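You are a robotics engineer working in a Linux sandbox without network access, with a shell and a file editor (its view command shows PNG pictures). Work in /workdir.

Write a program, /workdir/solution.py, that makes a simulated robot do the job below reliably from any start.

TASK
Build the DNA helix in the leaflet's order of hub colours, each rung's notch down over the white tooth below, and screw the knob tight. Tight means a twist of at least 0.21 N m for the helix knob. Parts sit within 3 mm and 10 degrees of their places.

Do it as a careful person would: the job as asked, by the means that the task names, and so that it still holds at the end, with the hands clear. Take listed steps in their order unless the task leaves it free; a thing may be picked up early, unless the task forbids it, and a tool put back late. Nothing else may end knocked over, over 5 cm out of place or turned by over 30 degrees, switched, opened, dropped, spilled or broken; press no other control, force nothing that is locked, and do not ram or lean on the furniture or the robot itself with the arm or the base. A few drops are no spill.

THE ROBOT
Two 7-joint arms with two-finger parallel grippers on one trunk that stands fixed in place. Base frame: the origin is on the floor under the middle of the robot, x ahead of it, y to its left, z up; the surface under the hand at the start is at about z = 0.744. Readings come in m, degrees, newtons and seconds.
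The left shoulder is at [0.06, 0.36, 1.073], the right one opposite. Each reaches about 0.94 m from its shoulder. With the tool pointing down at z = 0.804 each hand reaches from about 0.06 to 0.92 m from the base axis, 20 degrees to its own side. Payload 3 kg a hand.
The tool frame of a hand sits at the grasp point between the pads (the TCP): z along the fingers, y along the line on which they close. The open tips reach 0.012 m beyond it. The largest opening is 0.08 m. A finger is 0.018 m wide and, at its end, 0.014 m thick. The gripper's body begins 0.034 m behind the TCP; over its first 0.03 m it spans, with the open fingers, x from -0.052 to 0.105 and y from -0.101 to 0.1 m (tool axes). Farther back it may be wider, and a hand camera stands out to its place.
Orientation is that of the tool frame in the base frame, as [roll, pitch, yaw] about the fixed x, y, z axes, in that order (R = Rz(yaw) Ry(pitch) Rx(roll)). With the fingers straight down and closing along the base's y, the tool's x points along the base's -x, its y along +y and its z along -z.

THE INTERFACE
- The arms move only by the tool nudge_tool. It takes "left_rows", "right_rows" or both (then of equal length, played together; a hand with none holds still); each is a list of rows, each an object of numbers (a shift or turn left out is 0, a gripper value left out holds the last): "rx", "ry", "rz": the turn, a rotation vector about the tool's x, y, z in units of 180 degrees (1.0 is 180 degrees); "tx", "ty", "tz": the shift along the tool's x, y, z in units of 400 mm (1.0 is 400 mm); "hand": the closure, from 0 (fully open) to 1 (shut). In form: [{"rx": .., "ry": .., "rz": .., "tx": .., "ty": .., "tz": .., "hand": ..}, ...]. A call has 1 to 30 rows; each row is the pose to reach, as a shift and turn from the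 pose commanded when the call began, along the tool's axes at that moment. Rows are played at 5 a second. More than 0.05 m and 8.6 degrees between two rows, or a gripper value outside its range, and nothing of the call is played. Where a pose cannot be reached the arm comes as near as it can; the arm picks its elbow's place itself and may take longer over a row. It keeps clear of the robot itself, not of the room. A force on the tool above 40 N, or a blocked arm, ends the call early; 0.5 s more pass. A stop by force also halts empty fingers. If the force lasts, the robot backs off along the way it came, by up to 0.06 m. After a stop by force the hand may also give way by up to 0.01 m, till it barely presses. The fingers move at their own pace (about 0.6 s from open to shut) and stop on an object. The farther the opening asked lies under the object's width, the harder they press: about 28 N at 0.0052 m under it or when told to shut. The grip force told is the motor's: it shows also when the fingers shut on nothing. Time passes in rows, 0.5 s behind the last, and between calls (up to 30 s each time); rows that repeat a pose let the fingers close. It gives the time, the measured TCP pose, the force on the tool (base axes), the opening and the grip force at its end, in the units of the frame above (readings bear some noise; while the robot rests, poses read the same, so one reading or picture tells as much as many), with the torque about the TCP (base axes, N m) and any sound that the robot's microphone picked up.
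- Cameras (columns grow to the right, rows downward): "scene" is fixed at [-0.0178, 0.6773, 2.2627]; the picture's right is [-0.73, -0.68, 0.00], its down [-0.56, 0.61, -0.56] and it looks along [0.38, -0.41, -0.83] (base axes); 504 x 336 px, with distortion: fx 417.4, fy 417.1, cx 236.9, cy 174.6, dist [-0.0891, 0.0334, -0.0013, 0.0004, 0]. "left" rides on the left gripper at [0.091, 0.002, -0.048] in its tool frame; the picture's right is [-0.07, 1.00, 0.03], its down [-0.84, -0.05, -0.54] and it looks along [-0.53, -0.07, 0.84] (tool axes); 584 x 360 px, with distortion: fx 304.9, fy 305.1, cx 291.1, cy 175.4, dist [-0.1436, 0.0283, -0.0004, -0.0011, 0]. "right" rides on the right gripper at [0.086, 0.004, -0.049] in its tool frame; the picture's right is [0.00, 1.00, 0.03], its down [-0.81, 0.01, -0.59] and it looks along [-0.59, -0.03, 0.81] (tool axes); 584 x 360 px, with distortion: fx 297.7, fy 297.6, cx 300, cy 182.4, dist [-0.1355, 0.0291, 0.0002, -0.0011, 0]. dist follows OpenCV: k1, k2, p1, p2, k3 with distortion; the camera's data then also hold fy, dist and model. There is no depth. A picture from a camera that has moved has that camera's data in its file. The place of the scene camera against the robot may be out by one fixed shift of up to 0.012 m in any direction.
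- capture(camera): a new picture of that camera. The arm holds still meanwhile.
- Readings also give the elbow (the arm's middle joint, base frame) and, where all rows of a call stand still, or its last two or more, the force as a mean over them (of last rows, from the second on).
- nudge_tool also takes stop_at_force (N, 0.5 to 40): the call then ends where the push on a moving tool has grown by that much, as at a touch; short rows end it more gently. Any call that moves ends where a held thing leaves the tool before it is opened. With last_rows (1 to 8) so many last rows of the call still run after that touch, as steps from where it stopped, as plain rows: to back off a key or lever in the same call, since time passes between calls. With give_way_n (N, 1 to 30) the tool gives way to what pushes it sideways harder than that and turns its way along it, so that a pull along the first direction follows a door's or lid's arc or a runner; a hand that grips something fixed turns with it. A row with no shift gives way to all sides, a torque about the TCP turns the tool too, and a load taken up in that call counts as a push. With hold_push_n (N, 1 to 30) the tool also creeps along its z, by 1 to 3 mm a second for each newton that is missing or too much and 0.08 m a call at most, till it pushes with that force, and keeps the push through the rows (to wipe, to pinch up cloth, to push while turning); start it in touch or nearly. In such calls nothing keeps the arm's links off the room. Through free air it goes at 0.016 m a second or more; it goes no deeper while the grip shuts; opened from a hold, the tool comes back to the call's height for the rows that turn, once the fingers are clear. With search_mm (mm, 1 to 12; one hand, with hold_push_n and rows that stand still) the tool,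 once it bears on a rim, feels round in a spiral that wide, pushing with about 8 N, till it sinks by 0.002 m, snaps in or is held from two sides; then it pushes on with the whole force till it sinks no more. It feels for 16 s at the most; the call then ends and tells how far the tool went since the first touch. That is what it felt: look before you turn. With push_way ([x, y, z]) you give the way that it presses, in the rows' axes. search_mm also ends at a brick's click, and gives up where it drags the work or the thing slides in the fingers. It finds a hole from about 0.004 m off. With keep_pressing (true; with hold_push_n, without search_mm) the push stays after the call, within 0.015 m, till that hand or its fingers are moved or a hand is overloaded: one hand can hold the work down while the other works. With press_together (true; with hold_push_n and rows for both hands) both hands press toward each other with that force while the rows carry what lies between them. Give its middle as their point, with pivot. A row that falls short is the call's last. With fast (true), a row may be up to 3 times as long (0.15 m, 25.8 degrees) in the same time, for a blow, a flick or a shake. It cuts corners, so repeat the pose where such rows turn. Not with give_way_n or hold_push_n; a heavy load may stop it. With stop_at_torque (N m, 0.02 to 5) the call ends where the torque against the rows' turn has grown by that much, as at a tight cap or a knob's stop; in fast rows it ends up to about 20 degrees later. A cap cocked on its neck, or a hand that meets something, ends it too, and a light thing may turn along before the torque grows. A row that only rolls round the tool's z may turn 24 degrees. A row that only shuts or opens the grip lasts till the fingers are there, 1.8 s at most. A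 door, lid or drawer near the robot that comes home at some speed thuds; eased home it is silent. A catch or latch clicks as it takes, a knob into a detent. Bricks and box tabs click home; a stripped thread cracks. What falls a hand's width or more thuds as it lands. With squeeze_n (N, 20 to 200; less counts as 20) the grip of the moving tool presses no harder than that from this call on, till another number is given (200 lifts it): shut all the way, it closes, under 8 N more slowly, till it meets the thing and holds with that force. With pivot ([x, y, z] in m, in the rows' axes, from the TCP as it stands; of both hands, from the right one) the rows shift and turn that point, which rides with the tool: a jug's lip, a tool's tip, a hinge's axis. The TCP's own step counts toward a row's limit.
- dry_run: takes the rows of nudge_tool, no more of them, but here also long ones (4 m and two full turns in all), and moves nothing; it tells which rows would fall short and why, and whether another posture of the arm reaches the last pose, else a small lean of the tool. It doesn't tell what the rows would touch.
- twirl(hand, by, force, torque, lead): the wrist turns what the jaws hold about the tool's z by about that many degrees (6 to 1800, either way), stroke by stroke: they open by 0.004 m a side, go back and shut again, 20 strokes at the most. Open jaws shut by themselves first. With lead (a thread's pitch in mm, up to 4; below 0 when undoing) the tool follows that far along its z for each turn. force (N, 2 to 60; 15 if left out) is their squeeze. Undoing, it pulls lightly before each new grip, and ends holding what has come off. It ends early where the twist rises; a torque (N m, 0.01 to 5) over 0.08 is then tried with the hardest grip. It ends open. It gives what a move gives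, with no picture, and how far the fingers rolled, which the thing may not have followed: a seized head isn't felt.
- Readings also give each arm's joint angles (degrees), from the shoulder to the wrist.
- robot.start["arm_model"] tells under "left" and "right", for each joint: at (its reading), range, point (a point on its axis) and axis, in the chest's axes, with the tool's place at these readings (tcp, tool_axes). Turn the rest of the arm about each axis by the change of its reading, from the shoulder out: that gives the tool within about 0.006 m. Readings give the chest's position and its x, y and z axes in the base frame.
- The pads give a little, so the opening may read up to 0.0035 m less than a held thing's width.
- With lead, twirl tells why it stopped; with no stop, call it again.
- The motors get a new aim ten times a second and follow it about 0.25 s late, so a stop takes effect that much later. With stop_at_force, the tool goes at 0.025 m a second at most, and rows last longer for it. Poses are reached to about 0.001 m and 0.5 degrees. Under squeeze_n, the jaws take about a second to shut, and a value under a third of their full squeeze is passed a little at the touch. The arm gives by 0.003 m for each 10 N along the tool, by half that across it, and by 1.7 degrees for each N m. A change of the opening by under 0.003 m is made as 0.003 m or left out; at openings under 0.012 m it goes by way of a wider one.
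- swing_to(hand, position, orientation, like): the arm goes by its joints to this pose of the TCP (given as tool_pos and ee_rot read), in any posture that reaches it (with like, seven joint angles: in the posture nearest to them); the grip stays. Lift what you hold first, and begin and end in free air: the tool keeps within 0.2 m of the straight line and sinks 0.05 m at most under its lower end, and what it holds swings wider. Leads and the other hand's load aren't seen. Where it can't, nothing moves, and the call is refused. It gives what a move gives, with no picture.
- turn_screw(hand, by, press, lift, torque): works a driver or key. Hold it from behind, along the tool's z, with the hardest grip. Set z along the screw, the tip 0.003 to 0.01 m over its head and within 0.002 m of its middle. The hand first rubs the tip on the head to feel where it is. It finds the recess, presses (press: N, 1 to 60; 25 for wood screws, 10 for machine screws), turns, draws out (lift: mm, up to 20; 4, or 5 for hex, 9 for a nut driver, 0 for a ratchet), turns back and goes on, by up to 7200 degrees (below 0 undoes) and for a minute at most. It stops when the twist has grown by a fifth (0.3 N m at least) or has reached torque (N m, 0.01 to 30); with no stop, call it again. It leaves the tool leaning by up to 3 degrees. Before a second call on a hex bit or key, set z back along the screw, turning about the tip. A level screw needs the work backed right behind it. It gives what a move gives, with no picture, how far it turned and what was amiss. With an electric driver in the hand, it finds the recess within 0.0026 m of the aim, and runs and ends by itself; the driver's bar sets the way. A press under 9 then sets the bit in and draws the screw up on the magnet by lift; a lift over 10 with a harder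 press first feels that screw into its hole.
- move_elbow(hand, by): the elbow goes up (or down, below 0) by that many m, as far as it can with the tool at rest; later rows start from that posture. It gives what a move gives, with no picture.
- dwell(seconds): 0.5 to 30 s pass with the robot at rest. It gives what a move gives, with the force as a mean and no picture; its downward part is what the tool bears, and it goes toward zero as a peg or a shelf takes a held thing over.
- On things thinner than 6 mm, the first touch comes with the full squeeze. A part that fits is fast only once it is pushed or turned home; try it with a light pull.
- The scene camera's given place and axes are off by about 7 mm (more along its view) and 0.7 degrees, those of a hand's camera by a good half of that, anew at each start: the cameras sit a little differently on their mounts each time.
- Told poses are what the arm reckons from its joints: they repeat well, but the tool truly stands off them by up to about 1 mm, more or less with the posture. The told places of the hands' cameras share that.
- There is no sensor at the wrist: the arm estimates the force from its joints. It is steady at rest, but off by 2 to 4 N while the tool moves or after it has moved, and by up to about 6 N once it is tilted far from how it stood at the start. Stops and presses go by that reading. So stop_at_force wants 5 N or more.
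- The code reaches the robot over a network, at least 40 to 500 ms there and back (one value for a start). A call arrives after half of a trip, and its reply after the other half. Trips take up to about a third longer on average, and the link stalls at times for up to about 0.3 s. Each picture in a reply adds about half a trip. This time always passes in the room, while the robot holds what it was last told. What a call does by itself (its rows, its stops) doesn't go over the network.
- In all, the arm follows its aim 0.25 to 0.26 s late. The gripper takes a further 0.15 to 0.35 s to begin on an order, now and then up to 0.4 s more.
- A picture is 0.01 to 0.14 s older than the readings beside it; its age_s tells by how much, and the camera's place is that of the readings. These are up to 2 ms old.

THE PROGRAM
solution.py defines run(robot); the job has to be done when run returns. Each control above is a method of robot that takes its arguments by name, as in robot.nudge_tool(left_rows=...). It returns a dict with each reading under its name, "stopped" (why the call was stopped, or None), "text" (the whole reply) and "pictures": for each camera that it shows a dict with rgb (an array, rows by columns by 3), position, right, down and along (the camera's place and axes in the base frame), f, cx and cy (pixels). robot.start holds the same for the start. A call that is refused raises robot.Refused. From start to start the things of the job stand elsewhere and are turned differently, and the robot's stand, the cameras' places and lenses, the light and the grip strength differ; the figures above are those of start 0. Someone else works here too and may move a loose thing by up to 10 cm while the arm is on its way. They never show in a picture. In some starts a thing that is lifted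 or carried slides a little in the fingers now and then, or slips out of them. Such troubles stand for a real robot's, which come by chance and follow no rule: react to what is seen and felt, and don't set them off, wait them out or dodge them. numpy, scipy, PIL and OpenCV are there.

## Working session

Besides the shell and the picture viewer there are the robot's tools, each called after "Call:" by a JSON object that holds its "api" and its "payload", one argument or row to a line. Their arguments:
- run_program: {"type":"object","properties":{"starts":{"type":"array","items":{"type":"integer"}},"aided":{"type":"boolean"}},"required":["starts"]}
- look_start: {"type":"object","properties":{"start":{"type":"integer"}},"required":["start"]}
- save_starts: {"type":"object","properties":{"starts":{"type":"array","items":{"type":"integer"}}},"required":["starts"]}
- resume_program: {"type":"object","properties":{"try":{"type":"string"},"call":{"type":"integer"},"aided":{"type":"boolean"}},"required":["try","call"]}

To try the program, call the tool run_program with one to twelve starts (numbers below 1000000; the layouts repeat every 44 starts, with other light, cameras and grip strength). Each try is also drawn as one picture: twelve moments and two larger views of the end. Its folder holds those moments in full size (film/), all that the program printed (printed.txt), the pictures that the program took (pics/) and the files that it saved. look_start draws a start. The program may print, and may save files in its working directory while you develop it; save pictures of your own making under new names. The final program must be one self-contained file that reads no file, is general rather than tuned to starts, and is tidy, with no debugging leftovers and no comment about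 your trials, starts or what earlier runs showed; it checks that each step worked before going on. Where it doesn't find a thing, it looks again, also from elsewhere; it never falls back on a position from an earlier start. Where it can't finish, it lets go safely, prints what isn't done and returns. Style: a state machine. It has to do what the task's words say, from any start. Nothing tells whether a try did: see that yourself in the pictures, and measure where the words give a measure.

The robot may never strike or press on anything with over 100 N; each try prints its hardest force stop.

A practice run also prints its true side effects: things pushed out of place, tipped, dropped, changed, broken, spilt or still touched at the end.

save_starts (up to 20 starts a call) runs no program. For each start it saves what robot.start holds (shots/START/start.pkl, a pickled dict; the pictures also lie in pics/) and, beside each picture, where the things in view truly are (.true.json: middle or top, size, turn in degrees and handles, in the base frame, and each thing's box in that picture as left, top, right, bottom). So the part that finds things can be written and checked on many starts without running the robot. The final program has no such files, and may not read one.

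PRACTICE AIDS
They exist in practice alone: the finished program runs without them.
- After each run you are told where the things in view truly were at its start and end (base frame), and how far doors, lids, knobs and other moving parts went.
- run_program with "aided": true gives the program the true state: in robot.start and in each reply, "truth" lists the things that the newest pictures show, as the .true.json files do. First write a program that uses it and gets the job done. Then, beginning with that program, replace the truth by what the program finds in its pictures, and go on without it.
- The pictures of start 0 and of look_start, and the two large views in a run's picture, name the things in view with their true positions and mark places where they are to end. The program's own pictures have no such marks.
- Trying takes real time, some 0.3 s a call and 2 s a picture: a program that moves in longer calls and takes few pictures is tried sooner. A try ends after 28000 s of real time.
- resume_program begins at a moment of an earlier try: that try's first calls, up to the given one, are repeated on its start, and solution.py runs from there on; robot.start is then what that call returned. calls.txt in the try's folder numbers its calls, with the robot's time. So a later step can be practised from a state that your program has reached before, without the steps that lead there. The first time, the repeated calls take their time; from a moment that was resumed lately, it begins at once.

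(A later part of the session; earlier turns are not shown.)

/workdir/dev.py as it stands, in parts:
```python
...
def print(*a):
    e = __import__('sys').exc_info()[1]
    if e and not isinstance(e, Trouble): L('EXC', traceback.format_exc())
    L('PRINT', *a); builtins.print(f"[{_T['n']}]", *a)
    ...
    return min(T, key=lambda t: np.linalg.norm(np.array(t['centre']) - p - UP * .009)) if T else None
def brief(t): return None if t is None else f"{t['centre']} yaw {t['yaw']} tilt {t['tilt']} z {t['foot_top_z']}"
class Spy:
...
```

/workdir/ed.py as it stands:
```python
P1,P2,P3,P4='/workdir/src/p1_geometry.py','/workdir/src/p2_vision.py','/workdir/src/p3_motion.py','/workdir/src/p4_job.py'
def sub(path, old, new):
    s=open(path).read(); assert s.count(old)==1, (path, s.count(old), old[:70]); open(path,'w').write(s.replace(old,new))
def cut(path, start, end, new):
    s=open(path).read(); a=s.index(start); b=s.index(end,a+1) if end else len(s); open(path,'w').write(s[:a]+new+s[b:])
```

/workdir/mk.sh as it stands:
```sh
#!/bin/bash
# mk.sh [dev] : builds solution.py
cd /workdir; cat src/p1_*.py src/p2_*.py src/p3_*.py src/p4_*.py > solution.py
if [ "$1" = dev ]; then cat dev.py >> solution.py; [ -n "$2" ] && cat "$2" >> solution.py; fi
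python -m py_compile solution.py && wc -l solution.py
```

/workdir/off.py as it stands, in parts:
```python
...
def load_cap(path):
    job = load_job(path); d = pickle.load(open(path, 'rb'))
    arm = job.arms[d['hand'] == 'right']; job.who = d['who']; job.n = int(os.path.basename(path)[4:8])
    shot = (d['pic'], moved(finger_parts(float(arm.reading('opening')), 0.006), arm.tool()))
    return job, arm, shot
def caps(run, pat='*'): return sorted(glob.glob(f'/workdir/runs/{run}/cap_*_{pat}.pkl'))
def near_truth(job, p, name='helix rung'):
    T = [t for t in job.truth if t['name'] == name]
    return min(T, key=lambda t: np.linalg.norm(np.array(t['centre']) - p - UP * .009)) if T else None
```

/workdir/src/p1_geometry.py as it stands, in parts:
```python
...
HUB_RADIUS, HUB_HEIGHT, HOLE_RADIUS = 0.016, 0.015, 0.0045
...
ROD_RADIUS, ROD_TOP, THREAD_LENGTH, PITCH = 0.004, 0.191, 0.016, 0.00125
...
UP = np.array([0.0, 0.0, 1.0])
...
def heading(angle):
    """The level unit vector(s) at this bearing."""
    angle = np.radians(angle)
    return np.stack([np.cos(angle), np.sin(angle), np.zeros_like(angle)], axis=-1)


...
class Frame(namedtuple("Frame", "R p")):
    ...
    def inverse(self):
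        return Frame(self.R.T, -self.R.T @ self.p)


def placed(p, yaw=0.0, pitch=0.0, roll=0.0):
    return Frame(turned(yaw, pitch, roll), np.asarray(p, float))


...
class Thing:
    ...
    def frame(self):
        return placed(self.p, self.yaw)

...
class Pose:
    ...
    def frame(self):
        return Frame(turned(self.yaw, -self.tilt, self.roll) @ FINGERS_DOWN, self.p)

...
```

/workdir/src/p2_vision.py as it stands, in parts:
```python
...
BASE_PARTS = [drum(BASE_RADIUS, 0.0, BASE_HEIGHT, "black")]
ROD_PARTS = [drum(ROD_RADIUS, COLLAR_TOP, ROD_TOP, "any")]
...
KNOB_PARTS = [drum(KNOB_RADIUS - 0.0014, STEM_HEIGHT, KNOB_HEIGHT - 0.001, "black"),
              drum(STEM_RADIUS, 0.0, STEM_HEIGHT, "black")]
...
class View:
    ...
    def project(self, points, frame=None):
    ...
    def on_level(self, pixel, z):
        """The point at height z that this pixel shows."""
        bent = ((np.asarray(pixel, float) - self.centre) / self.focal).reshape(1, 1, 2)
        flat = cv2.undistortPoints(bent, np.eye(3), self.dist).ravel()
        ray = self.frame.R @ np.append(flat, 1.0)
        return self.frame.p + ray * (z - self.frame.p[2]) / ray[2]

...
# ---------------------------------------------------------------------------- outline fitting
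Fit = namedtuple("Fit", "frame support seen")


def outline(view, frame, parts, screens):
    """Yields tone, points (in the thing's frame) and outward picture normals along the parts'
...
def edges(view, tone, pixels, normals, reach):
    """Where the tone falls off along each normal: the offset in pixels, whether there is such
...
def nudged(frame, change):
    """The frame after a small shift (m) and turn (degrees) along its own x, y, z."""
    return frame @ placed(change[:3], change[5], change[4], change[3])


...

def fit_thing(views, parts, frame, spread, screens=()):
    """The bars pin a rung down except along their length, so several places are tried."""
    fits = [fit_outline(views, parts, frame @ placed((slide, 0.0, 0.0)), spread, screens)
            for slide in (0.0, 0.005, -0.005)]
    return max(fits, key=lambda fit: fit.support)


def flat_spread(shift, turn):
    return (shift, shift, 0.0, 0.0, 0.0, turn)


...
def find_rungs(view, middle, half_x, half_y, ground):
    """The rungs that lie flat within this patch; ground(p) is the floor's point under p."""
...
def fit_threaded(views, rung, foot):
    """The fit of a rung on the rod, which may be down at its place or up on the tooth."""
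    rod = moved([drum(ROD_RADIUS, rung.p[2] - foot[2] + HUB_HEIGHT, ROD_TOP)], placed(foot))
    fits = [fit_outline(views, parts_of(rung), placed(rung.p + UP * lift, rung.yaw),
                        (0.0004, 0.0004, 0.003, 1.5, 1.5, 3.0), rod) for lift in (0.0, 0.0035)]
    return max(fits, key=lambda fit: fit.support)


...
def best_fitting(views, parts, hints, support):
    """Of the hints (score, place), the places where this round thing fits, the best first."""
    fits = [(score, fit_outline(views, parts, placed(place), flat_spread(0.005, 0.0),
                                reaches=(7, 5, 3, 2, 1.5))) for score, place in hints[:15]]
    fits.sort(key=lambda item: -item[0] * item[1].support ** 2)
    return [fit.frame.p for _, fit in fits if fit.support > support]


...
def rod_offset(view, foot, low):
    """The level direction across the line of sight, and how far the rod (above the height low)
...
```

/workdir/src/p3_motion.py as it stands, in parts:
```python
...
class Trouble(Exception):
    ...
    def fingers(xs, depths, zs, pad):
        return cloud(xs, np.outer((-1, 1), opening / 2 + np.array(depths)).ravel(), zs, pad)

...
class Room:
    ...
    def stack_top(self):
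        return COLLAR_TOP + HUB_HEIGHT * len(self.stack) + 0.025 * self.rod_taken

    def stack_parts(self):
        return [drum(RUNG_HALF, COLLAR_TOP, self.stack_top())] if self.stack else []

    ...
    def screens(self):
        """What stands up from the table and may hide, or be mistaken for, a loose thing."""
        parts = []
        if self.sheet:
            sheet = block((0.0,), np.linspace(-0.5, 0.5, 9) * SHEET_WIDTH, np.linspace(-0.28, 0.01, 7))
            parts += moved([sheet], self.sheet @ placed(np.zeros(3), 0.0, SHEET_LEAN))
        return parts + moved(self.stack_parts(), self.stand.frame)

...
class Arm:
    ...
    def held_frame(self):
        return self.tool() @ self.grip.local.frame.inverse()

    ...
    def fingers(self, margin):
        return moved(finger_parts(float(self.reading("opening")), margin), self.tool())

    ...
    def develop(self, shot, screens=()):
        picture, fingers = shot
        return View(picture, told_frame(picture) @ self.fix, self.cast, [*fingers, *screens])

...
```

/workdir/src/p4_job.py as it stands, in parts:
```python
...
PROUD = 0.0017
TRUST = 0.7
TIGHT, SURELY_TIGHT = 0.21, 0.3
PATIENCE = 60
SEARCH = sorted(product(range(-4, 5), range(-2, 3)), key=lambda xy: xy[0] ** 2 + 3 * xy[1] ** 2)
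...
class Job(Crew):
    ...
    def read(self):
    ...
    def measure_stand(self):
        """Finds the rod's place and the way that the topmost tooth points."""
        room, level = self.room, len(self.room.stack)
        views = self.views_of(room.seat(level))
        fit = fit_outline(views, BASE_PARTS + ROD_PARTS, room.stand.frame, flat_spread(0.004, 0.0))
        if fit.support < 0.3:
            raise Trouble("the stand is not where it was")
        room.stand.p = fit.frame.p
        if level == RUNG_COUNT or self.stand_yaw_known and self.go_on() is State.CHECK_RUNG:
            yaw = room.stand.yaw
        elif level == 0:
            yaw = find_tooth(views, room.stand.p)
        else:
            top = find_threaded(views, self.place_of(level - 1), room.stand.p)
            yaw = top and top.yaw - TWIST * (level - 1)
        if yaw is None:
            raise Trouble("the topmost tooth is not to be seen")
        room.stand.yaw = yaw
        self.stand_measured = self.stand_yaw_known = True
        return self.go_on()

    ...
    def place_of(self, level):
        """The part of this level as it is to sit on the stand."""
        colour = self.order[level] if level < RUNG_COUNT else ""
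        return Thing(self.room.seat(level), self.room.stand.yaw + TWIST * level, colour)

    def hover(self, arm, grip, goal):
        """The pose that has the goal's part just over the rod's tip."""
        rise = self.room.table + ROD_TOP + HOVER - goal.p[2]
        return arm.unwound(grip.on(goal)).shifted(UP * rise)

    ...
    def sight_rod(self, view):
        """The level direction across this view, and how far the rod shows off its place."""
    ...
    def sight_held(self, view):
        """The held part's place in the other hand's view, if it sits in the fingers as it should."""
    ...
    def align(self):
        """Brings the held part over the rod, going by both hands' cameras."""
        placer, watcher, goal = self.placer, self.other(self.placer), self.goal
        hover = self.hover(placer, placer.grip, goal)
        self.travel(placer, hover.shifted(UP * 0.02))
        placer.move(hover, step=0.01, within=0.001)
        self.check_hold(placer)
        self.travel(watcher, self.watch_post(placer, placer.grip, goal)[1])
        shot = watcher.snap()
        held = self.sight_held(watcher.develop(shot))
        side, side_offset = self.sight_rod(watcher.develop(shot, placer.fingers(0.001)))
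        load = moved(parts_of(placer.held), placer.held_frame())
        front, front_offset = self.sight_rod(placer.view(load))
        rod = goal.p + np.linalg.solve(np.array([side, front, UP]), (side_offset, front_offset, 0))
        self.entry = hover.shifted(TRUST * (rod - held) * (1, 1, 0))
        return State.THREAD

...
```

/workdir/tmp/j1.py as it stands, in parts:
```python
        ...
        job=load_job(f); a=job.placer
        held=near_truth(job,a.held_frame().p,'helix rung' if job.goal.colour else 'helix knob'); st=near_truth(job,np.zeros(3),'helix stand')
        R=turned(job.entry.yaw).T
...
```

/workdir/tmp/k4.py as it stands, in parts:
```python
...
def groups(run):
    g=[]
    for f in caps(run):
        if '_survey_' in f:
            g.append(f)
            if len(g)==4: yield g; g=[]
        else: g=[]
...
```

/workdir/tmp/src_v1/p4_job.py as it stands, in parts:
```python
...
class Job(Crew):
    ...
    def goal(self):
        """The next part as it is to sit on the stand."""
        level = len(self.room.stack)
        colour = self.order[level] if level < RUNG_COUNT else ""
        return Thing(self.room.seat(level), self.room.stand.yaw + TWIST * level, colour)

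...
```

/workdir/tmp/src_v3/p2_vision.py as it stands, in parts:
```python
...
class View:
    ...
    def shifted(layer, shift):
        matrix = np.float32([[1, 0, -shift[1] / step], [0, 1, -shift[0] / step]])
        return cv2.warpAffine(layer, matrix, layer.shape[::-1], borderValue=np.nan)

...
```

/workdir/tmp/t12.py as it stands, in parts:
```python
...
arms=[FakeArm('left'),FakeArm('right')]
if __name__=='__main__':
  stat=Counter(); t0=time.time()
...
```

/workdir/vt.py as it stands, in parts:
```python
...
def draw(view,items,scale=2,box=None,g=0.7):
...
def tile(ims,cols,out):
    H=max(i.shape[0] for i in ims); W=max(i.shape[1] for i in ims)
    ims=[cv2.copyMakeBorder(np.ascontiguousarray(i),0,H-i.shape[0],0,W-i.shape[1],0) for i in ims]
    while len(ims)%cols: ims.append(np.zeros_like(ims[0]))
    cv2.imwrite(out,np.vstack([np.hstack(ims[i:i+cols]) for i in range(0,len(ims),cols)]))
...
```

```bash
cd /workdir && cat vt.py; cat > tmp/j3.py <<'EOF'
exec(open('/workdir/off.py').read())
ims=[]
for run in sorted(sum([glob.glob(f'/workdir/runs/{r}*') for r in sys.argv[1:]],[])):
    for f in sorted(glob.glob(run+'/cap_*_align_*.pkl')):
        job,arm,shot=load_cap(f); a=job.placer
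        if arm is a or not job.goal.colour: continue
        try:
            held=job.sight_held(arm.develop(shot)); side,off=job.sight_rod(arm.develop(shot,a.fingers(0.001)))
        except Trouble: continue
        th=near_truth(job,a.held_frame().p); st=near_truth(job,np.zeros(3),'helix stand')
        s=np.sign(side@heading(a.aim.yaw))*1000
        eh=(held-th['centre'])@side*s; er=((job.room.stand.p-st['centre'])@side+off)*s
        if abs(eh-er)>1.3:
            print(run[-8:],job.n,arm.side[0],'held',round(eh,1),'rod',round(er,1))
            v=arm.develop(shot); c=v.project(job.room.stand.p+UP*(ROD_TOP+0.003)); Z=5
            x0,y0=int(c[0])-32,int(c[1])-32
            im=cv2.resize(shot[0]['rgb'][y0:y0+76,x0:x0+64],None,fx=Z,fy=Z,interpolation=cv2.INTER_CUBIC)
            def dot(P,col):
                for q in v.project(P): cv2.circle(im,(int((q[0]-x0+.5)*Z),int((q[1]-y0+.5)*Z)),1,col,-1)
            for sg in(-1,1):
                dot(job.room.stand.p+side*(off+sg*ROD_RADIUS)+UP*np.linspace(0.14,ROD_TOP,12)[:,None],(255,0,255))
                dot(held+side*sg*HUB_RADIUS+UP*np.linspace(0,0.015,5)[:,None],(0,0,0))
            ims.append(im)
ims=ims[:10]; ims+= [ims[0]*0]*(10-len(ims))
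Image.fromarray(np.vstack([np.hstack(ims[:5]),np.hstack(ims[5:])])).save('tmp/o.png')
EOF
python tmp/j3.py 024 021
```

```text
# offline helpers for the vision part
import pickle,glob,json,time,sys
import os
for _f in sorted(glob.glob('/workdir/src/p[1-4]_*.py')): exec(compile(open(_f).read(),_f,'exec'))
def snaps(run,tag='*'):
    out=[]
    for f in sorted(glob.glob(f'/workdir/runs/{run}/snap_*_{tag}.pkl')):
        d=pickle.load(open(f,'rb')); d['name']=os.path.basename(f)[5:-4]
        c=np.array(d['pic']['position']); r=d['read']
        d['hand']=min(('left','right'),key=lambda h:np.linalg.norm(c-r[h+'_tool_pos']))
        e=r[d['hand']+'_ee_rot']; d['tool']=placed(r[d['hand']+'_tool_pos'],e[2],e[1],e[0]); d['opening']=r[d['hand']+'_opening']
        out.append(d)
    return out
def truth(s):
    things={}
    for f in glob.glob(f'/workdir/shots/{s}/pics/*.true.json'):
        for t in json.load(open(f))['things']: things[(t['name'],tuple(t['centre']))]=t
    return list(things.values())
def mkview(d,cast,fix=None):
    fr=told_frame(d['pic'])
    if fix is not None: fr=fr@fix
    return View(d['pic'],fr,cast,moved(finger_parts(d['opening'],0.006),d['tool']))
def draw(view,items,scale=2,box=None,g=0.7):
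    im=(255*np.clip(view.rgb/255.,0,1)**g).astype(np.uint8)[...,::-1].copy()
    im[view.blind>0]//=2
    im=cv2.resize(im,None,fx=scale,fy=scale,interpolation=cv2.INTER_CUBIC)
    for fr,parts,scr in items:
        for tone,pts,nrm in outline(view,fr,parts,scr):
            for u in view.project(fr(pts)):
                cv2.circle(im,(int(round((u[0]+.5)*scale-.5)),int(round((u[1]+.5)*scale-.5))),0 if scale<3 else 1,(255,0,255),-1)
    if box is not None: im=im[int(box[1]*scale):int(box[3]*scale),int(box[0]*scale):int(box[2]*scale)]
    return im[::-1,::-1]
def tile(ims,cols,out):
    H=max(i.shape[0] for i in ims); W=max(i.shape[1] for i in ims)
    ims=[cv2.copyMakeBorder(np.ascontiguousarray(i),0,H-i.shape[0],0,W-i.shape[1],0) for i in ims]
    while len(ims)%cols: ims.append(np.zeros_like(ims[0]))
    cv2.imwrite(out,np.vstack([np.hstack(ims[i:i+cols]) for i in range(0,len(ims),cols)]))
np.set_printoptions(precision=4,suppress=True,linewidth=160)
1_start2 316 l held -1.0 rod 0.5
1_start2 765 l held -0.8 rod 0.9
_start24 628 l held 1.3 rod -0.2
_start24 663 r held -0.5 rod 1.4
1_start3 161 r held -2.3 rod -0.3
1_start3 286 l held -1.6 rod 0.5
1_start3 563 l held -0.8 rod 0.9
_start27 163 l held -1.5 rod 0.1
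_start27 268 l held 0.1 rod 1.7
_start27 604 l held -1.4 rod 0.7
4_start6 367 l held -2.1 rod -0.7
4_start6 719 l held 0.8 rod -0.6
```

View /workdir/tmp/o.png

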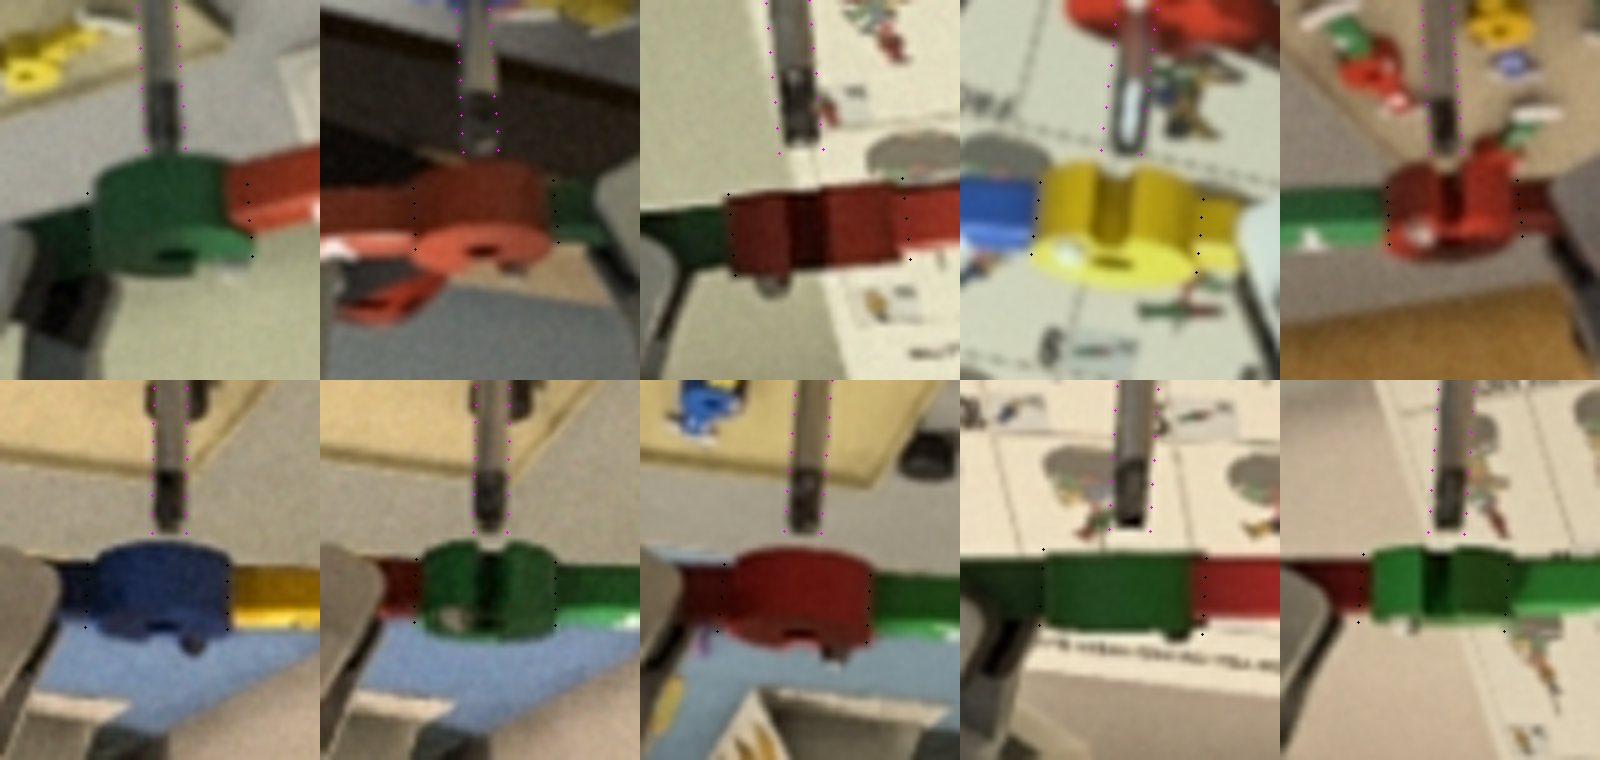

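```bash
cd /workdir && rm -rf tmp/src_v4 && cp -r src tmp/src_v4 && cat > tmp/j4.py <<'EOF'
exec(open('/workdir/off.py').read())
old=fit_outline
def make(SW,per_tone=False):
  def fit_outline(views, parts, frame, spread, screens=(), reaches=(5, 3, 2, 1.5, 1.5)):
    spread = np.append(spread, SW)
    change = np.zeros(7)
    support = seen = 0
    for reach in reaches:
        now = nudged(frame, change * spread)
        probes = [nudged(frame, (change + 0.01 * axis) * spread) for axis in np.eye(6, 7)]
        slopes, offsets, seen = [np.zeros((0, 7))], [np.zeros(0)], 0
        for view in views:
            for tone, points, normals in outline(view, now, parts, screens):
                pixels = view.project(now(points))
                offset, found, visible = edges(view, tone, pixels + normals * SW * change[6], normals, reach)
                slope = [np.sum((view.project(probe(points)) - pixels) * normals, axis=1) / 0.01
                         for probe in probes] + [np.full(len(points), SW)]
                slopes.append(np.transpose(slope)[found])
                offsets.append(offset[found])
                seen += int(visible.sum())
        slopes, offsets = np.vstack(slopes), np.concatenate(offsets)
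        step = np.zeros(7)
        for width in (reach, reach / 2, reach / 3, reach / 3):
            weights = 0.5 / (1 + ((offsets - slopes @ step) / width) ** 2) ** 2
            weighted = slopes.T * weights
            step = np.linalg.solve(weighted @ slopes + np.eye(7), weighted @ offsets - change)
        change += step
        support = np.sum(np.abs(offsets - slopes @ step) < 1.0) / max(seen, 1)
    global LAST; LAST=change[6]*SW
    return Fit(nudged(frame, change * spread), support, seen)
  return fit_outline
C=[]
for run in sorted(sum([glob.glob(f'/workdir/runs/{r}*') for r in sys.argv[1:]],[])):
    for f in sorted(glob.glob(run+'/cap_*_align_*.pkl')):
        job,arm,shot=load_cap(f); a=job.placer
        if arm is a: continue
        try: side,off=job.sight_rod(arm.develop(shot,a.fingers(0.001)))
        except Trouble: continue
        C.append((job,arm.develop(shot),side,off))
def test(tag):
    E=[]
    for job,v,side,off in C:
        a=job.placer
        try: held=job.sight_held(v)
        except Trouble: continue
        th=near_truth(job,a.held_frame().p,'helix rung' if job.goal.colour else 'helix knob'); st=near_truth(job,np.zeros(3),'helix stand')
        s=np.sign(side@heading(a.aim.yaw))*1000
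        eh=(held-th['centre'])@side*s; er=((job.room.stand.p-st['centre'])@side+off)*s; e0=(a.held_frame().p-th['centre'])@side*s
        E.append((eh-er,eh,e0-er,(held[2]-th['foot_top_z'][0])*1000,globals().get('LAST',0)))
    E=np.array(E); print(tag,len(E),E.mean(0).round(2),E.std(0).round(2),(np.abs(E[:,0])>1.3).sum())
if __name__=='__main__':
  test('old')
  for sw in (0.3,0.6,1.0):
    fit_outline=make(sw); test(sw)
EOF
python tmp/j4.py 024 021
```

```text
old 66 [-0.35 -0.04 -0.38  0.59  0.  ] [0.86 0.98 0.8  1.27 0.  ] 12
0.3 66 [-0.24  0.06 -0.38  0.58 -0.1 ] [0.81 0.84 0.8  1.23 0.1 ] 8
0.6 66 [-0.15  0.15 -0.38  0.6  -0.28] [0.73 0.72 0.8  1.16 0.24] 5
1.0 66 [-0.21  0.1  -0.38  0.55 -0.46] [0.8  0.83 0.8  1.14 0.41] 7
```

```bash
cd /workdir && grep -h " tooth " runs/02[014]*/log.txt | cut -c1-140; cat > tmp/j5.py <<'EOF'
exec(open('/workdir/tmp/j4.py').read().split('C=[]')[0])
new=make(0.6)
for run in sorted(glob.glob('/workdir/runs/02[014]*')):
    fs=sorted(glob.glob(run+'/cap_*_measure_stand_*.pkl')); groups=[]
    for f in fs:
        n=int(os.path.basename(f)[4:8])
        if groups and n-groups[-1][-1][0]<9: groups[-1].append((n,f))
        else: groups.append([(n,f)])
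    for g in groups:
        L=[load_cap(f) for n,f in g]; job=L[-1][0]; views=[a.develop(s) for j,a,s in L]
        st=near_truth(job,np.zeros(3),'helix stand'); out=[]
        for F,parts in ((old,BASE_PARTS+ROD_PARTS),(new,BASE_PARTS+ROD_PARTS),(new,BASE_PARTS)):
            fit=F(views,parts,job.room.stand.frame,flat_spread(0.004,0.0)); out+=[((fit.frame.p-st['centre'])[:2]*1000).round(1),round(fit.support,2)]
        out.append(round(LAST,2))
        R=[rod_offset(v,fit.frame.p,job.room.stack_top()+0.006) for v in views]; R=[(a[:2],o) for a,o in R if o is not None]
        if len(R)>1: out.append(((fit.frame.p[:2]+np.linalg.lstsq([a for a,o in R],[o for a,o in R])[0]-st['centre'][:2])*1000).round(1))
        print(run[-9:],g[0][0],len(views),len(job.room.stack),((job.room.stand.p-st['centre'])[:2]*1000).round(1),*out)
        if run.endswith('start6') and g is groups[0]:
            fit=old(views,BASE_PARTS+ROD_PARTS,job.room.stand.frame,flat_spread(0.004,0.0))
            tile([draw(v,[(fit.frame,BASE_PARTS+ROD_PARTS,())],2,(150,40,450,340)) for v in views[::2]],3,'tmp/o.png')
EOF
python tmp/j5.py
```

```text
[133 202s] tooth 25.997043348050056 6 [ 0.6482 -0.0425  0.74  ] [0.649, -0.043, 0.835] yaw 25.0 tilt 0 z [0.74, 0.931]
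[300 491s] PRINT MEASURE_STAND: the topmost tooth is not to be seen
[359 582s] PRINT MEASURE_STAND: the topmost tooth is not to be seen
[417 673s] PRINT MEASURE_STAND: the topmost tooth is not to be seen
[475 765s] PRINT MEASURE_STAND: the topmost tooth is not to be seen
[534 856s] PRINT MEASURE_STAND: the topmost tooth is not to be seen
[593 949s] PRINT MEASURE_STAND: the topmost tooth is not to be seen
[653 1043s] PRINT MEASURE_STAND: the topmost tooth is not to be seen
[170 256s] tooth -49.16329948122558 6 [ 0.6893 -0.2729  0.7401] [0.689, -0.273, 0.835] yaw -48.0 tilt 0 z [0.74, 0.931]
[134 221s] tooth None 6 [ 0.6839 -0.0417  0.7492] [0.683, -0.043, 0.844] yaw 119.0 tilt 0 z [0.749, 0.94]
[134 221s] PRINT MEASURE_STAND: the topmost tooth is not to be seen
[167 274s] tooth None 6 [ 0.6839 -0.0417  0.7492] [0.683, -0.043, 0.844] yaw 119.0 tilt 0 z [0.749, 0.94]
[167 274s] PRINT MEASURE_STAND: the topmost tooth is not to be seen
[200 327s] tooth None 6 [ 0.684  -0.0417  0.7492] [0.683, -0.043, 0.844] yaw 119.0 tilt 0 z [0.749, 0.94]
[200 327s] PRINT MEASURE_STAND: the topmost tooth is not to be seen
[232 378s] tooth None 6 [ 0.684  -0.0417  0.7492] [0.683, -0.043, 0.844] yaw 119.0 tilt 0 z [0.749, 0.94]
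[232 378s] PRINT MEASURE_STAND: the topmost tooth is not to be seen
[265 431s] tooth None 6 [ 0.684  -0.0419  0.7492] [0.683, -0.043, 0.844] yaw 119.0 tilt 0 z [0.749, 0.94]
[265 431s] PRINT MEASURE_STAND: the topmost tooth is not to be seen
[298 484s] tooth None 6 [ 0.6839 -0.0417  0.7492] [0.683, -0.043, 0.844] yaw 119.0 tilt 0 z [0.749, 0.94]
[298 484s] PRINT MEASURE_STAND: the topmost tooth is not to be seen
[331 538s] tooth None 6 [ 0.6841 -0.0417  0.7492] [0.683, -0.043, 0.844] yaw 119.0 tilt 0 z [0.749, 0.94]
[331 538s] PRINT MEASURE_STAND: the topmost tooth is not to be seen
[363 590s] tooth None 6 [ 0.6838 -0.0417  0.7492] [0.683, -0.043, 0.844] yaw 119.0 tilt 0 z [0.749, 0.94]
[363 590s] PRINT MEASURE_STAND: the topmost tooth is not to be seen
[132 190s] tooth -10.639819857978864 6 [0.7459 0.0533 0.743 ] [0.746, 0.053, 0.838] yaw -11.0 tilt 0 z [0.742, 0.933]
[271 434s] tooth 49.85399340472546 6 [0.5322 0.1037 0.743 ] [0.533, 0.104, 0.838] yaw -38.0 tilt 0 z [0.742, 0.933]
[161 237s] tooth 27.0 6 [ 0.5849 -0.0467  0.7395] [0.585, -0.047, 0.835] yaw 29.0 tilt 0 z [0.74, 0.931]
[143 210s] tooth -48.0 6 [ 0.6894 -0.2732  0.7402] [0.689, -0.273, 0.835] yaw -48.0 tilt 0 z [0.74, 0.931]
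[122 200s] tooth 125.0 6 [ 0.6844 -0.0417  0.7492] [0.683, -0.043, 0.844] yaw 119.0 tilt 0 z [0.749, 0.94]
[118 168s] tooth -10.0 6 [0.7462 0.0524 0.743 ] [0.746, 0.053, 0.838] yaw -11.0 tilt 0 z [0.742, 0.933]
[117 165s] tooth 7.0 5 [ 0.7355 -0.2472  0.7486] [0.735, -0.248, 0.844] yaw 9.0 tilt 0 z [0.748, 0.939]
[121 167s] tooth 162.0 6 [ 0.7704 -0.1193  0.744 ] [0.77, -0.123, 0.839] yaw 163.0 tilt 0 z [0.744, 0.935]
20_start2 114 6 0 [ 2.6 -0.9] [-0.6  0.5] 0.62 [-0.5  0.2] 0.7 [-0.1 -0.1] 0.77 -0.71 [-1.1  0.7]
20_start2 282 6 1 [-0.8  0.5] [-0.4  0.5] 0.49 [-0.1  0.4] 0.59 [-0.1  0.2] 0.66 -0.74 [-1.   0.7]
20_start2 339 6 1 [-0.4  0.4] [-0.5  0.4] 0.48 [-0.2  0.4] 0.58 [-0.1  0.3] 0.65 -0.76 [-1.1  0.7]
20_start2 398 6 1 [-0.5  0.4] [-0.7  0.4] 0.5 [-0.2  0.3] 0.61 [-0.1  0.1] 0.69 -0.76 [-0.9  0.6]
20_start2 456 6 1 [-0.8  0.5] [-0.5  0.6] 0.47 [-0.2  0.5] 0.6 [-0.1  0.3] 0.65 -0.78 [-1.2  0.9]
20_start2 514 6 1 [-0.6  0.6] [-0.6  0.5] 0.48 [-0.3  0.4] 0.63 [-0.2  0.1] 0.68 -0.78 [-1.   0.7]
20_start2 573 6 1 [-0.8  0.5] [-0.2  0.3] 0.51 [-0.2  0.3] 0.58 [-0.2  0. ] 0.67 -0.79 [-1.1  0.7]
20_start2 632 6 1 [-0.   0.2] [-0.2  0.3] 0.5 [-0.2  0.4] 0.58 [-0.2  0.2] 0.67 -0.73 [-1.1  0.7]
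0_start24 151 6 0 [-2.7  3.3] [0.4 0.1] 0.62 [0.5 0.2] 0.67 [-0.2 -0.2] 0.58 -0.05 [0.4 0.1]
0_start25 116 6 0 [-1.1  4.5] [0.9 1.3] 0.79 [0.9 1.3] 0.8 [1.1 1.4] 0.77 0.13 [0.8 1.4]
0_start25 150 6 0 [0.9 1.3] [1.  1.3] 0.77 [1.  1.3] 0.76 [1.1 1.5] 0.76 0.19 [0.8 1.3]
0_start25 182 6 0 [0.9 1.3] [1.  1.3] 0.78 [1.  1.3] 0.78 [1.1 1.5] 0.77 0.19 [0.9 1.2]
0_start25 215 6 0 [1.  1.3] [1.  1.3] 0.8 [1.  1.3] 0.8 [1.1 1.6] 0.78 0.13 [0.9 1.3]
0_start25 247 6 0 [1.  1.3] [1.  1.1] 0.77 [1.  1.1] 0.77 [1.2 1.3] 0.75 0.16 [0.9 1.1]
0_start25 280 6 0 [1.  1.1] [0.9 1.3] 0.76 [0.9 1.3] 0.76 [1.1 1.4] 0.76 0.12 [0.9 1.3]
0_start25 313 6 0 [0.9 1.3] [1.1 1.3] 0.75 [1.1 1.3] 0.75 [1.3 1.5] 0.76 0.17 [0.9 1.3]
0_start25 346 6 0 [1.1 1.3] [0.9 1.3] 0.79 [0.9 1.3] 0.79 [1.  1.6] 0.78 0.12 [0.8 1.3]
20_start3 115 6 0 [0.2 1. ] [-0.   0.2] 0.64 [0.1 0.2] 0.64 [0.8 0. ] 0.66 -0.3 [-0.1  0. ]
20_start3 253 6 0 [-0.4  0.1] [-0.8 -0.3] 0.6 [-0.8 -0.3] 0.61 [-0.  -0.5] 0.58 -0.36 [-1.  -0.3]
21_start2 100 6 0 [61.4 39. ] [61.1 38.7] 0.09 [61.3 38.6] 0.1 [61.7 38.1] 0.1 0.02 [60.6 41.9]
21_start2 141 6 0 [0.7 0.2] [-0.1  0.3] 0.68 [-0.1  0.3] 0.76 [0.2 0. ] 0.79 -0.69 [-0.3  0.4]
21_start2 491 6 3 [-0.1  0.3] [-0.1 -0. ] 0.6 [-0.1 -0. ] 0.64 [-0.2 -0.1] 0.65 -0.61 [-0.3  0. ]
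1_start24 125 6 0 [ 1.  -0.2] [ 0.4 -0.2] 0.7 [ 0.3 -0.1] 0.77 [ 0.3 -0.1] 0.74 -0.75 [ 0.3 -0.1]
1_start25 103 6 0 [-1.2  4.4] [1.4 1.3] 0.7 [1.2 1.3] 0.77 [1.3 1.4] 0.8 -0.52 [1.  1.3]
21_start3 101 6 0 [ 1.3 -0.4] [ 0.2 -0.6] 0.66 [ 0.2 -0.4] 0.7 [ 0.5 -0.1] 0.68 -0.57 [ 0.  -0.3]
21_start3 1006 6 10 [ 1.2 -0.1] [1.  0.3] 0.46 [0.6 0.3] 0.46 [0.3 0.2] 0.54 -0.56 [ 0.3 -1.6]
4_start27 103 5 0 [2.6 1.5] [0.5 0.8] 0.7 [0.6 0.8] 0.75 [0.8 0.5] 0.73 -0.83 [0.6 0.9]
24_start6 103 6 0 [-0.   5.3] [0.4 3.7] 0.34 [0.4 3.6] 0.35 [0.6 0. ] 0.7 -0.6 [ 0.4 -0.2]
```

View /workdir/tmp/o.png

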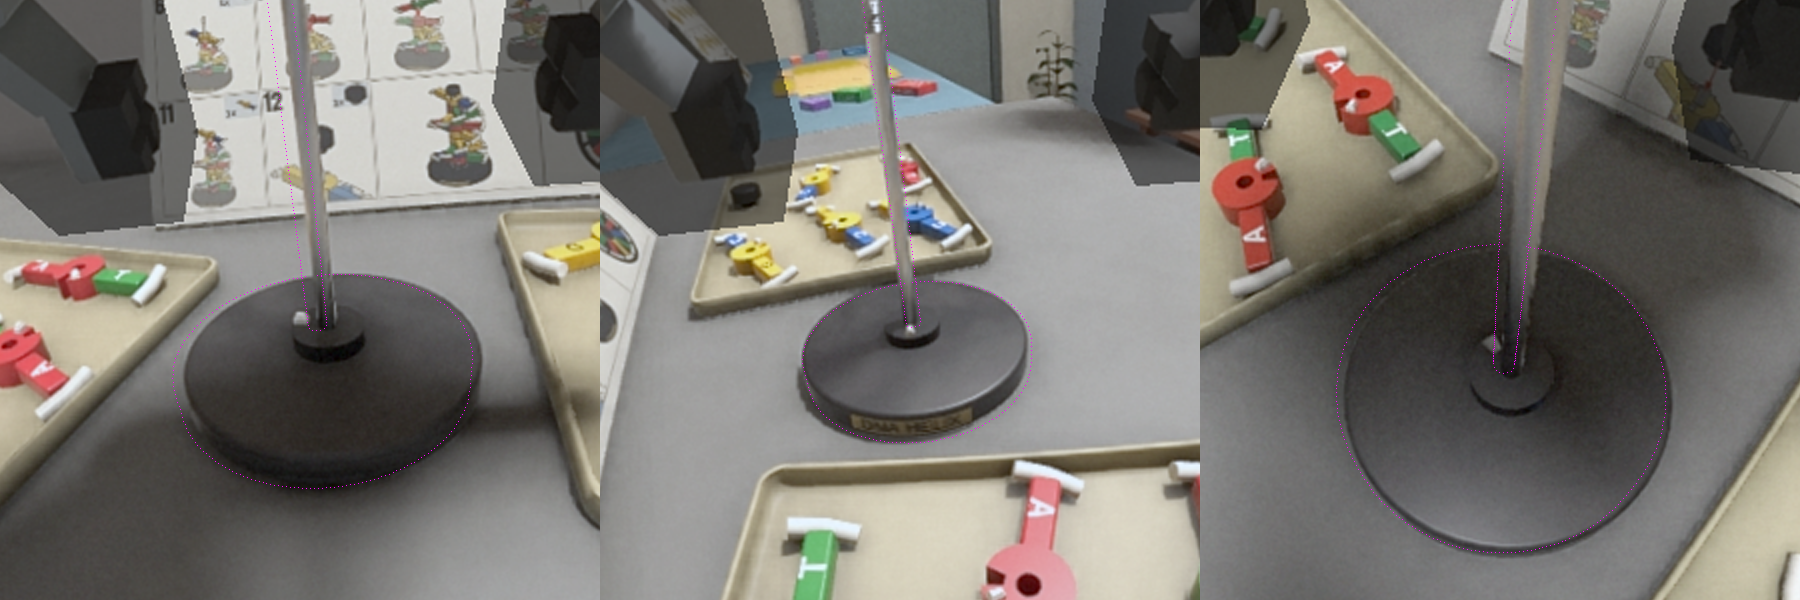

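```bash
cd /workdir && cat > tmp/e.py <<'EOF'
import sys; sys.path.insert(0,'/workdir')
from ed import *
cut(P2,'def fit_outline(','def fit_thing(','''def fit_outline(views, parts, frame, spread, screens=(), reaches=(5, 3, 2, 1.5, 1.5)):
    """Moves the frame till the parts' outlines lie on the edges in the views. The spread says
    how far it may be off along and about its x, y and z. Blur makes a thing look a little larger
    or smaller all round, which is fitted too. Support is the share of the outline in view that
    found its edge."""
    spread = np.append(spread, SWELL)
    change = np.zeros(7)
    support = seen = 0
    for reach in reaches:
        now = nudged(frame, change * spread)
        probes = [nudged(frame, (change + 0.01 * axis) * spread) for axis in np.eye(6, 7)]
        slopes, offsets, seen = [np.zeros((0, 7))], [np.zeros(0)], 0
        for view in views:
            for tone, points, normals in outline(view, now, parts, screens):
                pixels = view.project(now(points))
                offset, found, visible = edges(view, tone, pixels + normals * SWELL * change[6],
                                               normals, reach)
                slope = [np.sum((view.project(probe(points)) - pixels) * normals, axis=1) / 0.01
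                         for probe in probes] + [np.full(len(points), SWELL)]
                slopes.append(np.transpose(slope)[found])
                offsets.append(offset[found])
                seen += int(visible.sum())
        slopes, offsets = np.vstack(slopes), np.concatenate(offsets)
        step = np.zeros(7)
        for width in (reach, reach / 2, reach / 3, reach / 3):
            weights = 0.5 / (1 + ((offsets - slopes @ step) / width) ** 2) ** 2
            weighted = slopes.T * weights
            step = np.linalg.solve(weighted @ slopes + np.eye(7), weighted @ offsets - change)
        change += step
        support = np.sum(np.abs(offsets - slopes @ step) < 1.0) / max(seen, 1)
    return Fit(nudged(frame, change * spread), support, seen)


''')
sub(P2,'''Fit = namedtuple("Fit", "frame support seen")
''','''SWELL = 0.6
LONG_REACHES = (7, 5, 3, 2, 1.5)
Fit = namedtuple("Fit", "frame support seen")
''')
sub(P2,'reaches=(7, 5, 3, 2, 1.5)))','reaches=LONG_REACHES))')
sub(P4,'''        fit = fit_outline(views, BASE_PARTS + ROD_PARTS, room.stand.frame, flat_spread(0.004, 0.0))
''','''        base = fit_outline(views, BASE_PARTS + room.stack_parts(), room.stand.frame,
                           flat_spread(0.004, 0.0), reaches=LONG_REACHES)
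        fit = fit_outline(views, BASE_PARTS + ROD_PARTS, base.frame, flat_spread(0.001, 0.0))
''')
sub(P4,'''        rod = goal.p + np.linalg.solve(np.array([side, front, UP]), (side_offset, front_offset, 0))
        self.entry = hover.shifted(TRUST * (rod - held) * (1, 1, 0))
''','''        offset = np.linalg.solve(np.array([side, front, UP]), (side_offset, front_offset, 0.0))
        self.room.stand.p += offset - np.clip(offset, -0.0012, 0.0012)
        self.entry = hover.shifted(TRUST * (goal.p + offset - held) * (1, 1, 0)
                                   - heading(hover.yaw) * AIM_SHORT * bool(goal.colour))
''')
sub(P4,'''TRUST = 0.7
''','''TRUST = 0.7
AIM_SHORT = 0.0005
''')
EOF
cat ed.py; python tmp/e.py; grep -n "def fit_thing" -B3 src/p2_vision.py
cat > tmp/j5.py <<'EOF'
exec(open('/workdir/off.py').read())
for run in sorted(glob.glob('/workdir/runs/02[014]*')):
    fs=sorted(glob.glob(run+'/cap_*_measure_stand_*.pkl')); groups=[]
    for f in fs:
        n=int(os.path.basename(f)[4:8])
        if groups and n-groups[-1][-1][0]<9: groups[-1].append((n,f))
        else: groups.append([(n,f)])
    for g in groups[:3]:
        L=[load_cap(f) for n,f in g]; job=L[-1][0]; views=[a.develop(s) for j,a,s in L]; room=job.room
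        st=near_truth(job,np.zeros(3),'helix stand'); out=[]
        for d in ((0,0,0),(0.004,0.004,0),(-0.004,-0.004,0)):
            base = fit_outline(views, BASE_PARTS + room.stack_parts(), placed(room.stand.p+d), flat_spread(0.004, 0.0), reaches=LONG_REACHES)
            fit = fit_outline(views, BASE_PARTS + ROD_PARTS, base.frame, flat_spread(0.001, 0.0))
            out+=[((fit.frame.p-st['centre'])[:2]*1000).round(1),round(fit.support,2)]
        print(run[-9:],g[0][0],len(job.room.stack),*out)
EOF
python tmp/j5.py
```

```text
P1,P2,P3,P4='/workdir/src/p1_geometry.py','/workdir/src/p2_vision.py','/workdir/src/p3_motion.py','/workdir/src/p4_job.py'
def sub(path, old, new):
    s=open(path).read(); assert s.count(old)==1, (path, s.count(old), old[:70]); open(path,'w').write(s.replace(old,new))
def cut(path, start, end, new):
    s=open(path).read(); a=s.index(start); b=s.index(end,a+1) if end else len(s); open(path,'w').write(s[:a]+new+s[b:])
266-    return Fit(nudged(frame, change * spread), support, seen)
267-
268-
269:def fit_thing(views, parts, frame, spread, screens=()):
20_start2 114 0 [-0.5  0.2] 0.69 [-0.5  0.2] 0.69 [-0.5  0.2] 0.69
20_start2 282 1 [-0.1  0.4] 0.59 [-0.1  0.4] 0.59 [-0.1  0.4] 0.59
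20_start2 339 1 [-0.2  0.4] 0.58 [-0.2  0.4] 0.58 [-0.2  0.4] 0.58
0_start24 151 0 [0.6 0.1] 0.68 [0.6 0.1] 0.68 [0.6 0.1] 0.68
0_start25 116 0 [0.9 1.3] 0.81 [0.9 1.3] 0.8 [0.9 1.3] 0.8
0_start25 150 0 [1.  1.3] 0.76 [1.  1.3] 0.76 [1.  1.3] 0.76
0_start25 182 0 [1.  1.3] 0.78 [1.  1.3] 0.78 [1.  1.3] 0.78
20_start3 115 0 [0.1 0.1] 0.65 [0.1 0.1] 0.65 [0.1 0.1] 0.65
20_start3 253 0 [-0.8 -0.3] 0.61 [-0.8 -0.3] 0.61 [-0.8 -0.3] 0.61
21_start2 100 0 [61.3 38.2] 0.09 [62.4 43.1] 0.13 [59.2 34.1] 0.11
21_start2 141 0 [-0.1  0.3] 0.76 [-0.1  0.3] 0.76 [-0.1  0.3] 0.75
21_start2 491 3 [-0.1 -0. ] 0.64 [-0.1 -0. ] 0.64 [-0.1 -0. ] 0.64
1_start24 125 0 [ 0.3 -0.1] 0.77 [ 0.3 -0.1] 0.77 [ 0.3 -0.1] 0.77
1_start25 103 0 [1.2 1.3] 0.77 [1.2 1.3] 0.77 [1.2 1.3] 0.77
21_start3 101 0 [ 0.2 -0.4] 0.7 [ 0.2 -0.4] 0.7 [ 0.2 -0.4] 0.7
21_start3 1006 10 [0.4 0.3] 0.45 [0.4 0.3] 0.45 [0.4 0.3] 0.46
4_start27 103 0 [0.6 0.8] 0.75 [0.6 0.8] 0.75 [0.6 0.8] 0.75
24_start6 103 0 [ 0.4 -0.1] 0.73 [ 0.4 -0.1] 0.73 [ 0.4 -0.1] 0.73
```

```bash
cd /workdir && cat > tmp/j6.py <<'EOF'
exec(open('/workdir/off.py').read())
def groups(run,state,d=9):
    G=[]
    for f in sorted(glob.glob(run+f'/cap_*_{state}_*.pkl')):
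        n=int(os.path.basename(f)[4:8])
        if G and n-G[-1][-1][0]<d: G[-1].append((n,f))
        else: G.append([(n,f)])
    return [[load_cap(f) for n,f in g] for g in G]
if __name__=='__main__':
  for SWELL in (1e-6,0.6):
    H=[];K=[];R=[];S=[]
    for run in sorted(glob.glob('/workdir/runs/02[14]*')):
        for L in groups(run,'check_rung'):
            job,arm,shot=L[0]
            if 'views_of' in job.who or not job.room.stack: continue
            goal=job.place_of(len(job.room.stack)); t=near_truth(job,goal.p)
            fit=fit_threaded([arm.develop(shot)],goal,job.room.stand.p)
            H.append(((fit.frame.p[2]-goal.p[2])*1000,(t['foot_top_z'][0]-goal.p[2])*1000,fit.support))
        for L in groups(run,'check_knob',12):
            job=L[-1][0]; goal=job.place_of(10); views=[a.develop(s) for j,a,s in L]
            fit=max([fit_outline(views, KNOB_PARTS, placed(goal.p + UP * lift),(0.002, 0.002, 0.003, 0, 0, 0)) for lift in (0.0, 0.004, 0.008, 0.012)],key=lambda f:f.support)
            t=near_truth(job,goal.p,'helix knob'); K.append(f"{(fit.frame.p[2]-goal.p[2])*1000:.1f}/{(t['foot_top_z'][0]-goal.p[2])*1000:.1f}/{fit.support:.2f}")
        for f in sorted(glob.glob(run+'/cap_*_fetch_*.pkl'))[::3]:
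            job,arm,shot=load_cap(f)
            if 'look_closely' not in job.who: continue
            v=arm.develop(shot,job.room.screens()); c=v.on_level(v.centre,job.room.table)
            for r in find_rungs(v,c,0.13,0.13,job.room.ground):
                t=near_truth(job,r.p); R.append(r.frame.inverse()(t['centre'])[:2]*1000)
    H=np.array(H); R=np.array(R); s=np.abs(H[:,1])<1.5
    print(SWELL,'seated',s.sum(),H[s].mean(0).round(2),H[s].std(0).round(2),H[s,0].max().round(1),'proud',H[~s].round(1).tolist())
    print(' knob',*K); print(' rungs',len(R),R.mean(0).round(2),R.std(0).round(2),np.abs(R).max(0).round(1))
EOF
python tmp/j6.py
```

```text
1e-06 seated 45 [-0.56 -0.51  0.6 ] [0.72 0.55 0.11] 1.0 proud []
 knob 7.7/7.5/0.88 -0.1/0.5/0.84 2.8/-176.2/0.22 0.5/-176.2/0.21 2.5/-176.2/0.21 7.4/6.8/0.86 7.5/7.0/0.78 7.4/-1.0/0.12 7.2/6.4/0.68 0.0/-0.6/0.62 -0.5/-0.6/0.60 -0.4/-0.6/0.59 7.5/7.0/0.82 0.0/-1.0/0.78 0.1/-1.0/0.78
 rungs 57 [ 0.09 -0.09] [0.63 0.65] [1.6 2. ]
0.6 seated 45 [-0.55 -0.51  0.63] [0.71 0.55 0.12] 1.1 proud []
 knob 7.7/7.5/0.88 -0.3/0.5/0.85 2.8/-176.2/0.22 0.1/-176.2/0.20 2.4/-176.2/0.21 7.3/6.8/0.83 7.7/7.0/0.85 13.9/-1.0/0.14 7.1/6.4/0.67 -0.2/-0.6/0.63 -0.6/-0.6/0.57 -0.5/-0.6/0.47 7.2/7.0/0.83 -0.2/-1.0/0.81 -0.2/-1.0/0.85
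 rungs 58 [ 0.12 -0.18] [0.58 0.68] [1.4 2. ]
```

```bash
cd /workdir && rm -rf runs/020* runs/022* && ./mk.sh dev
```

```text
2083 solution.py
```

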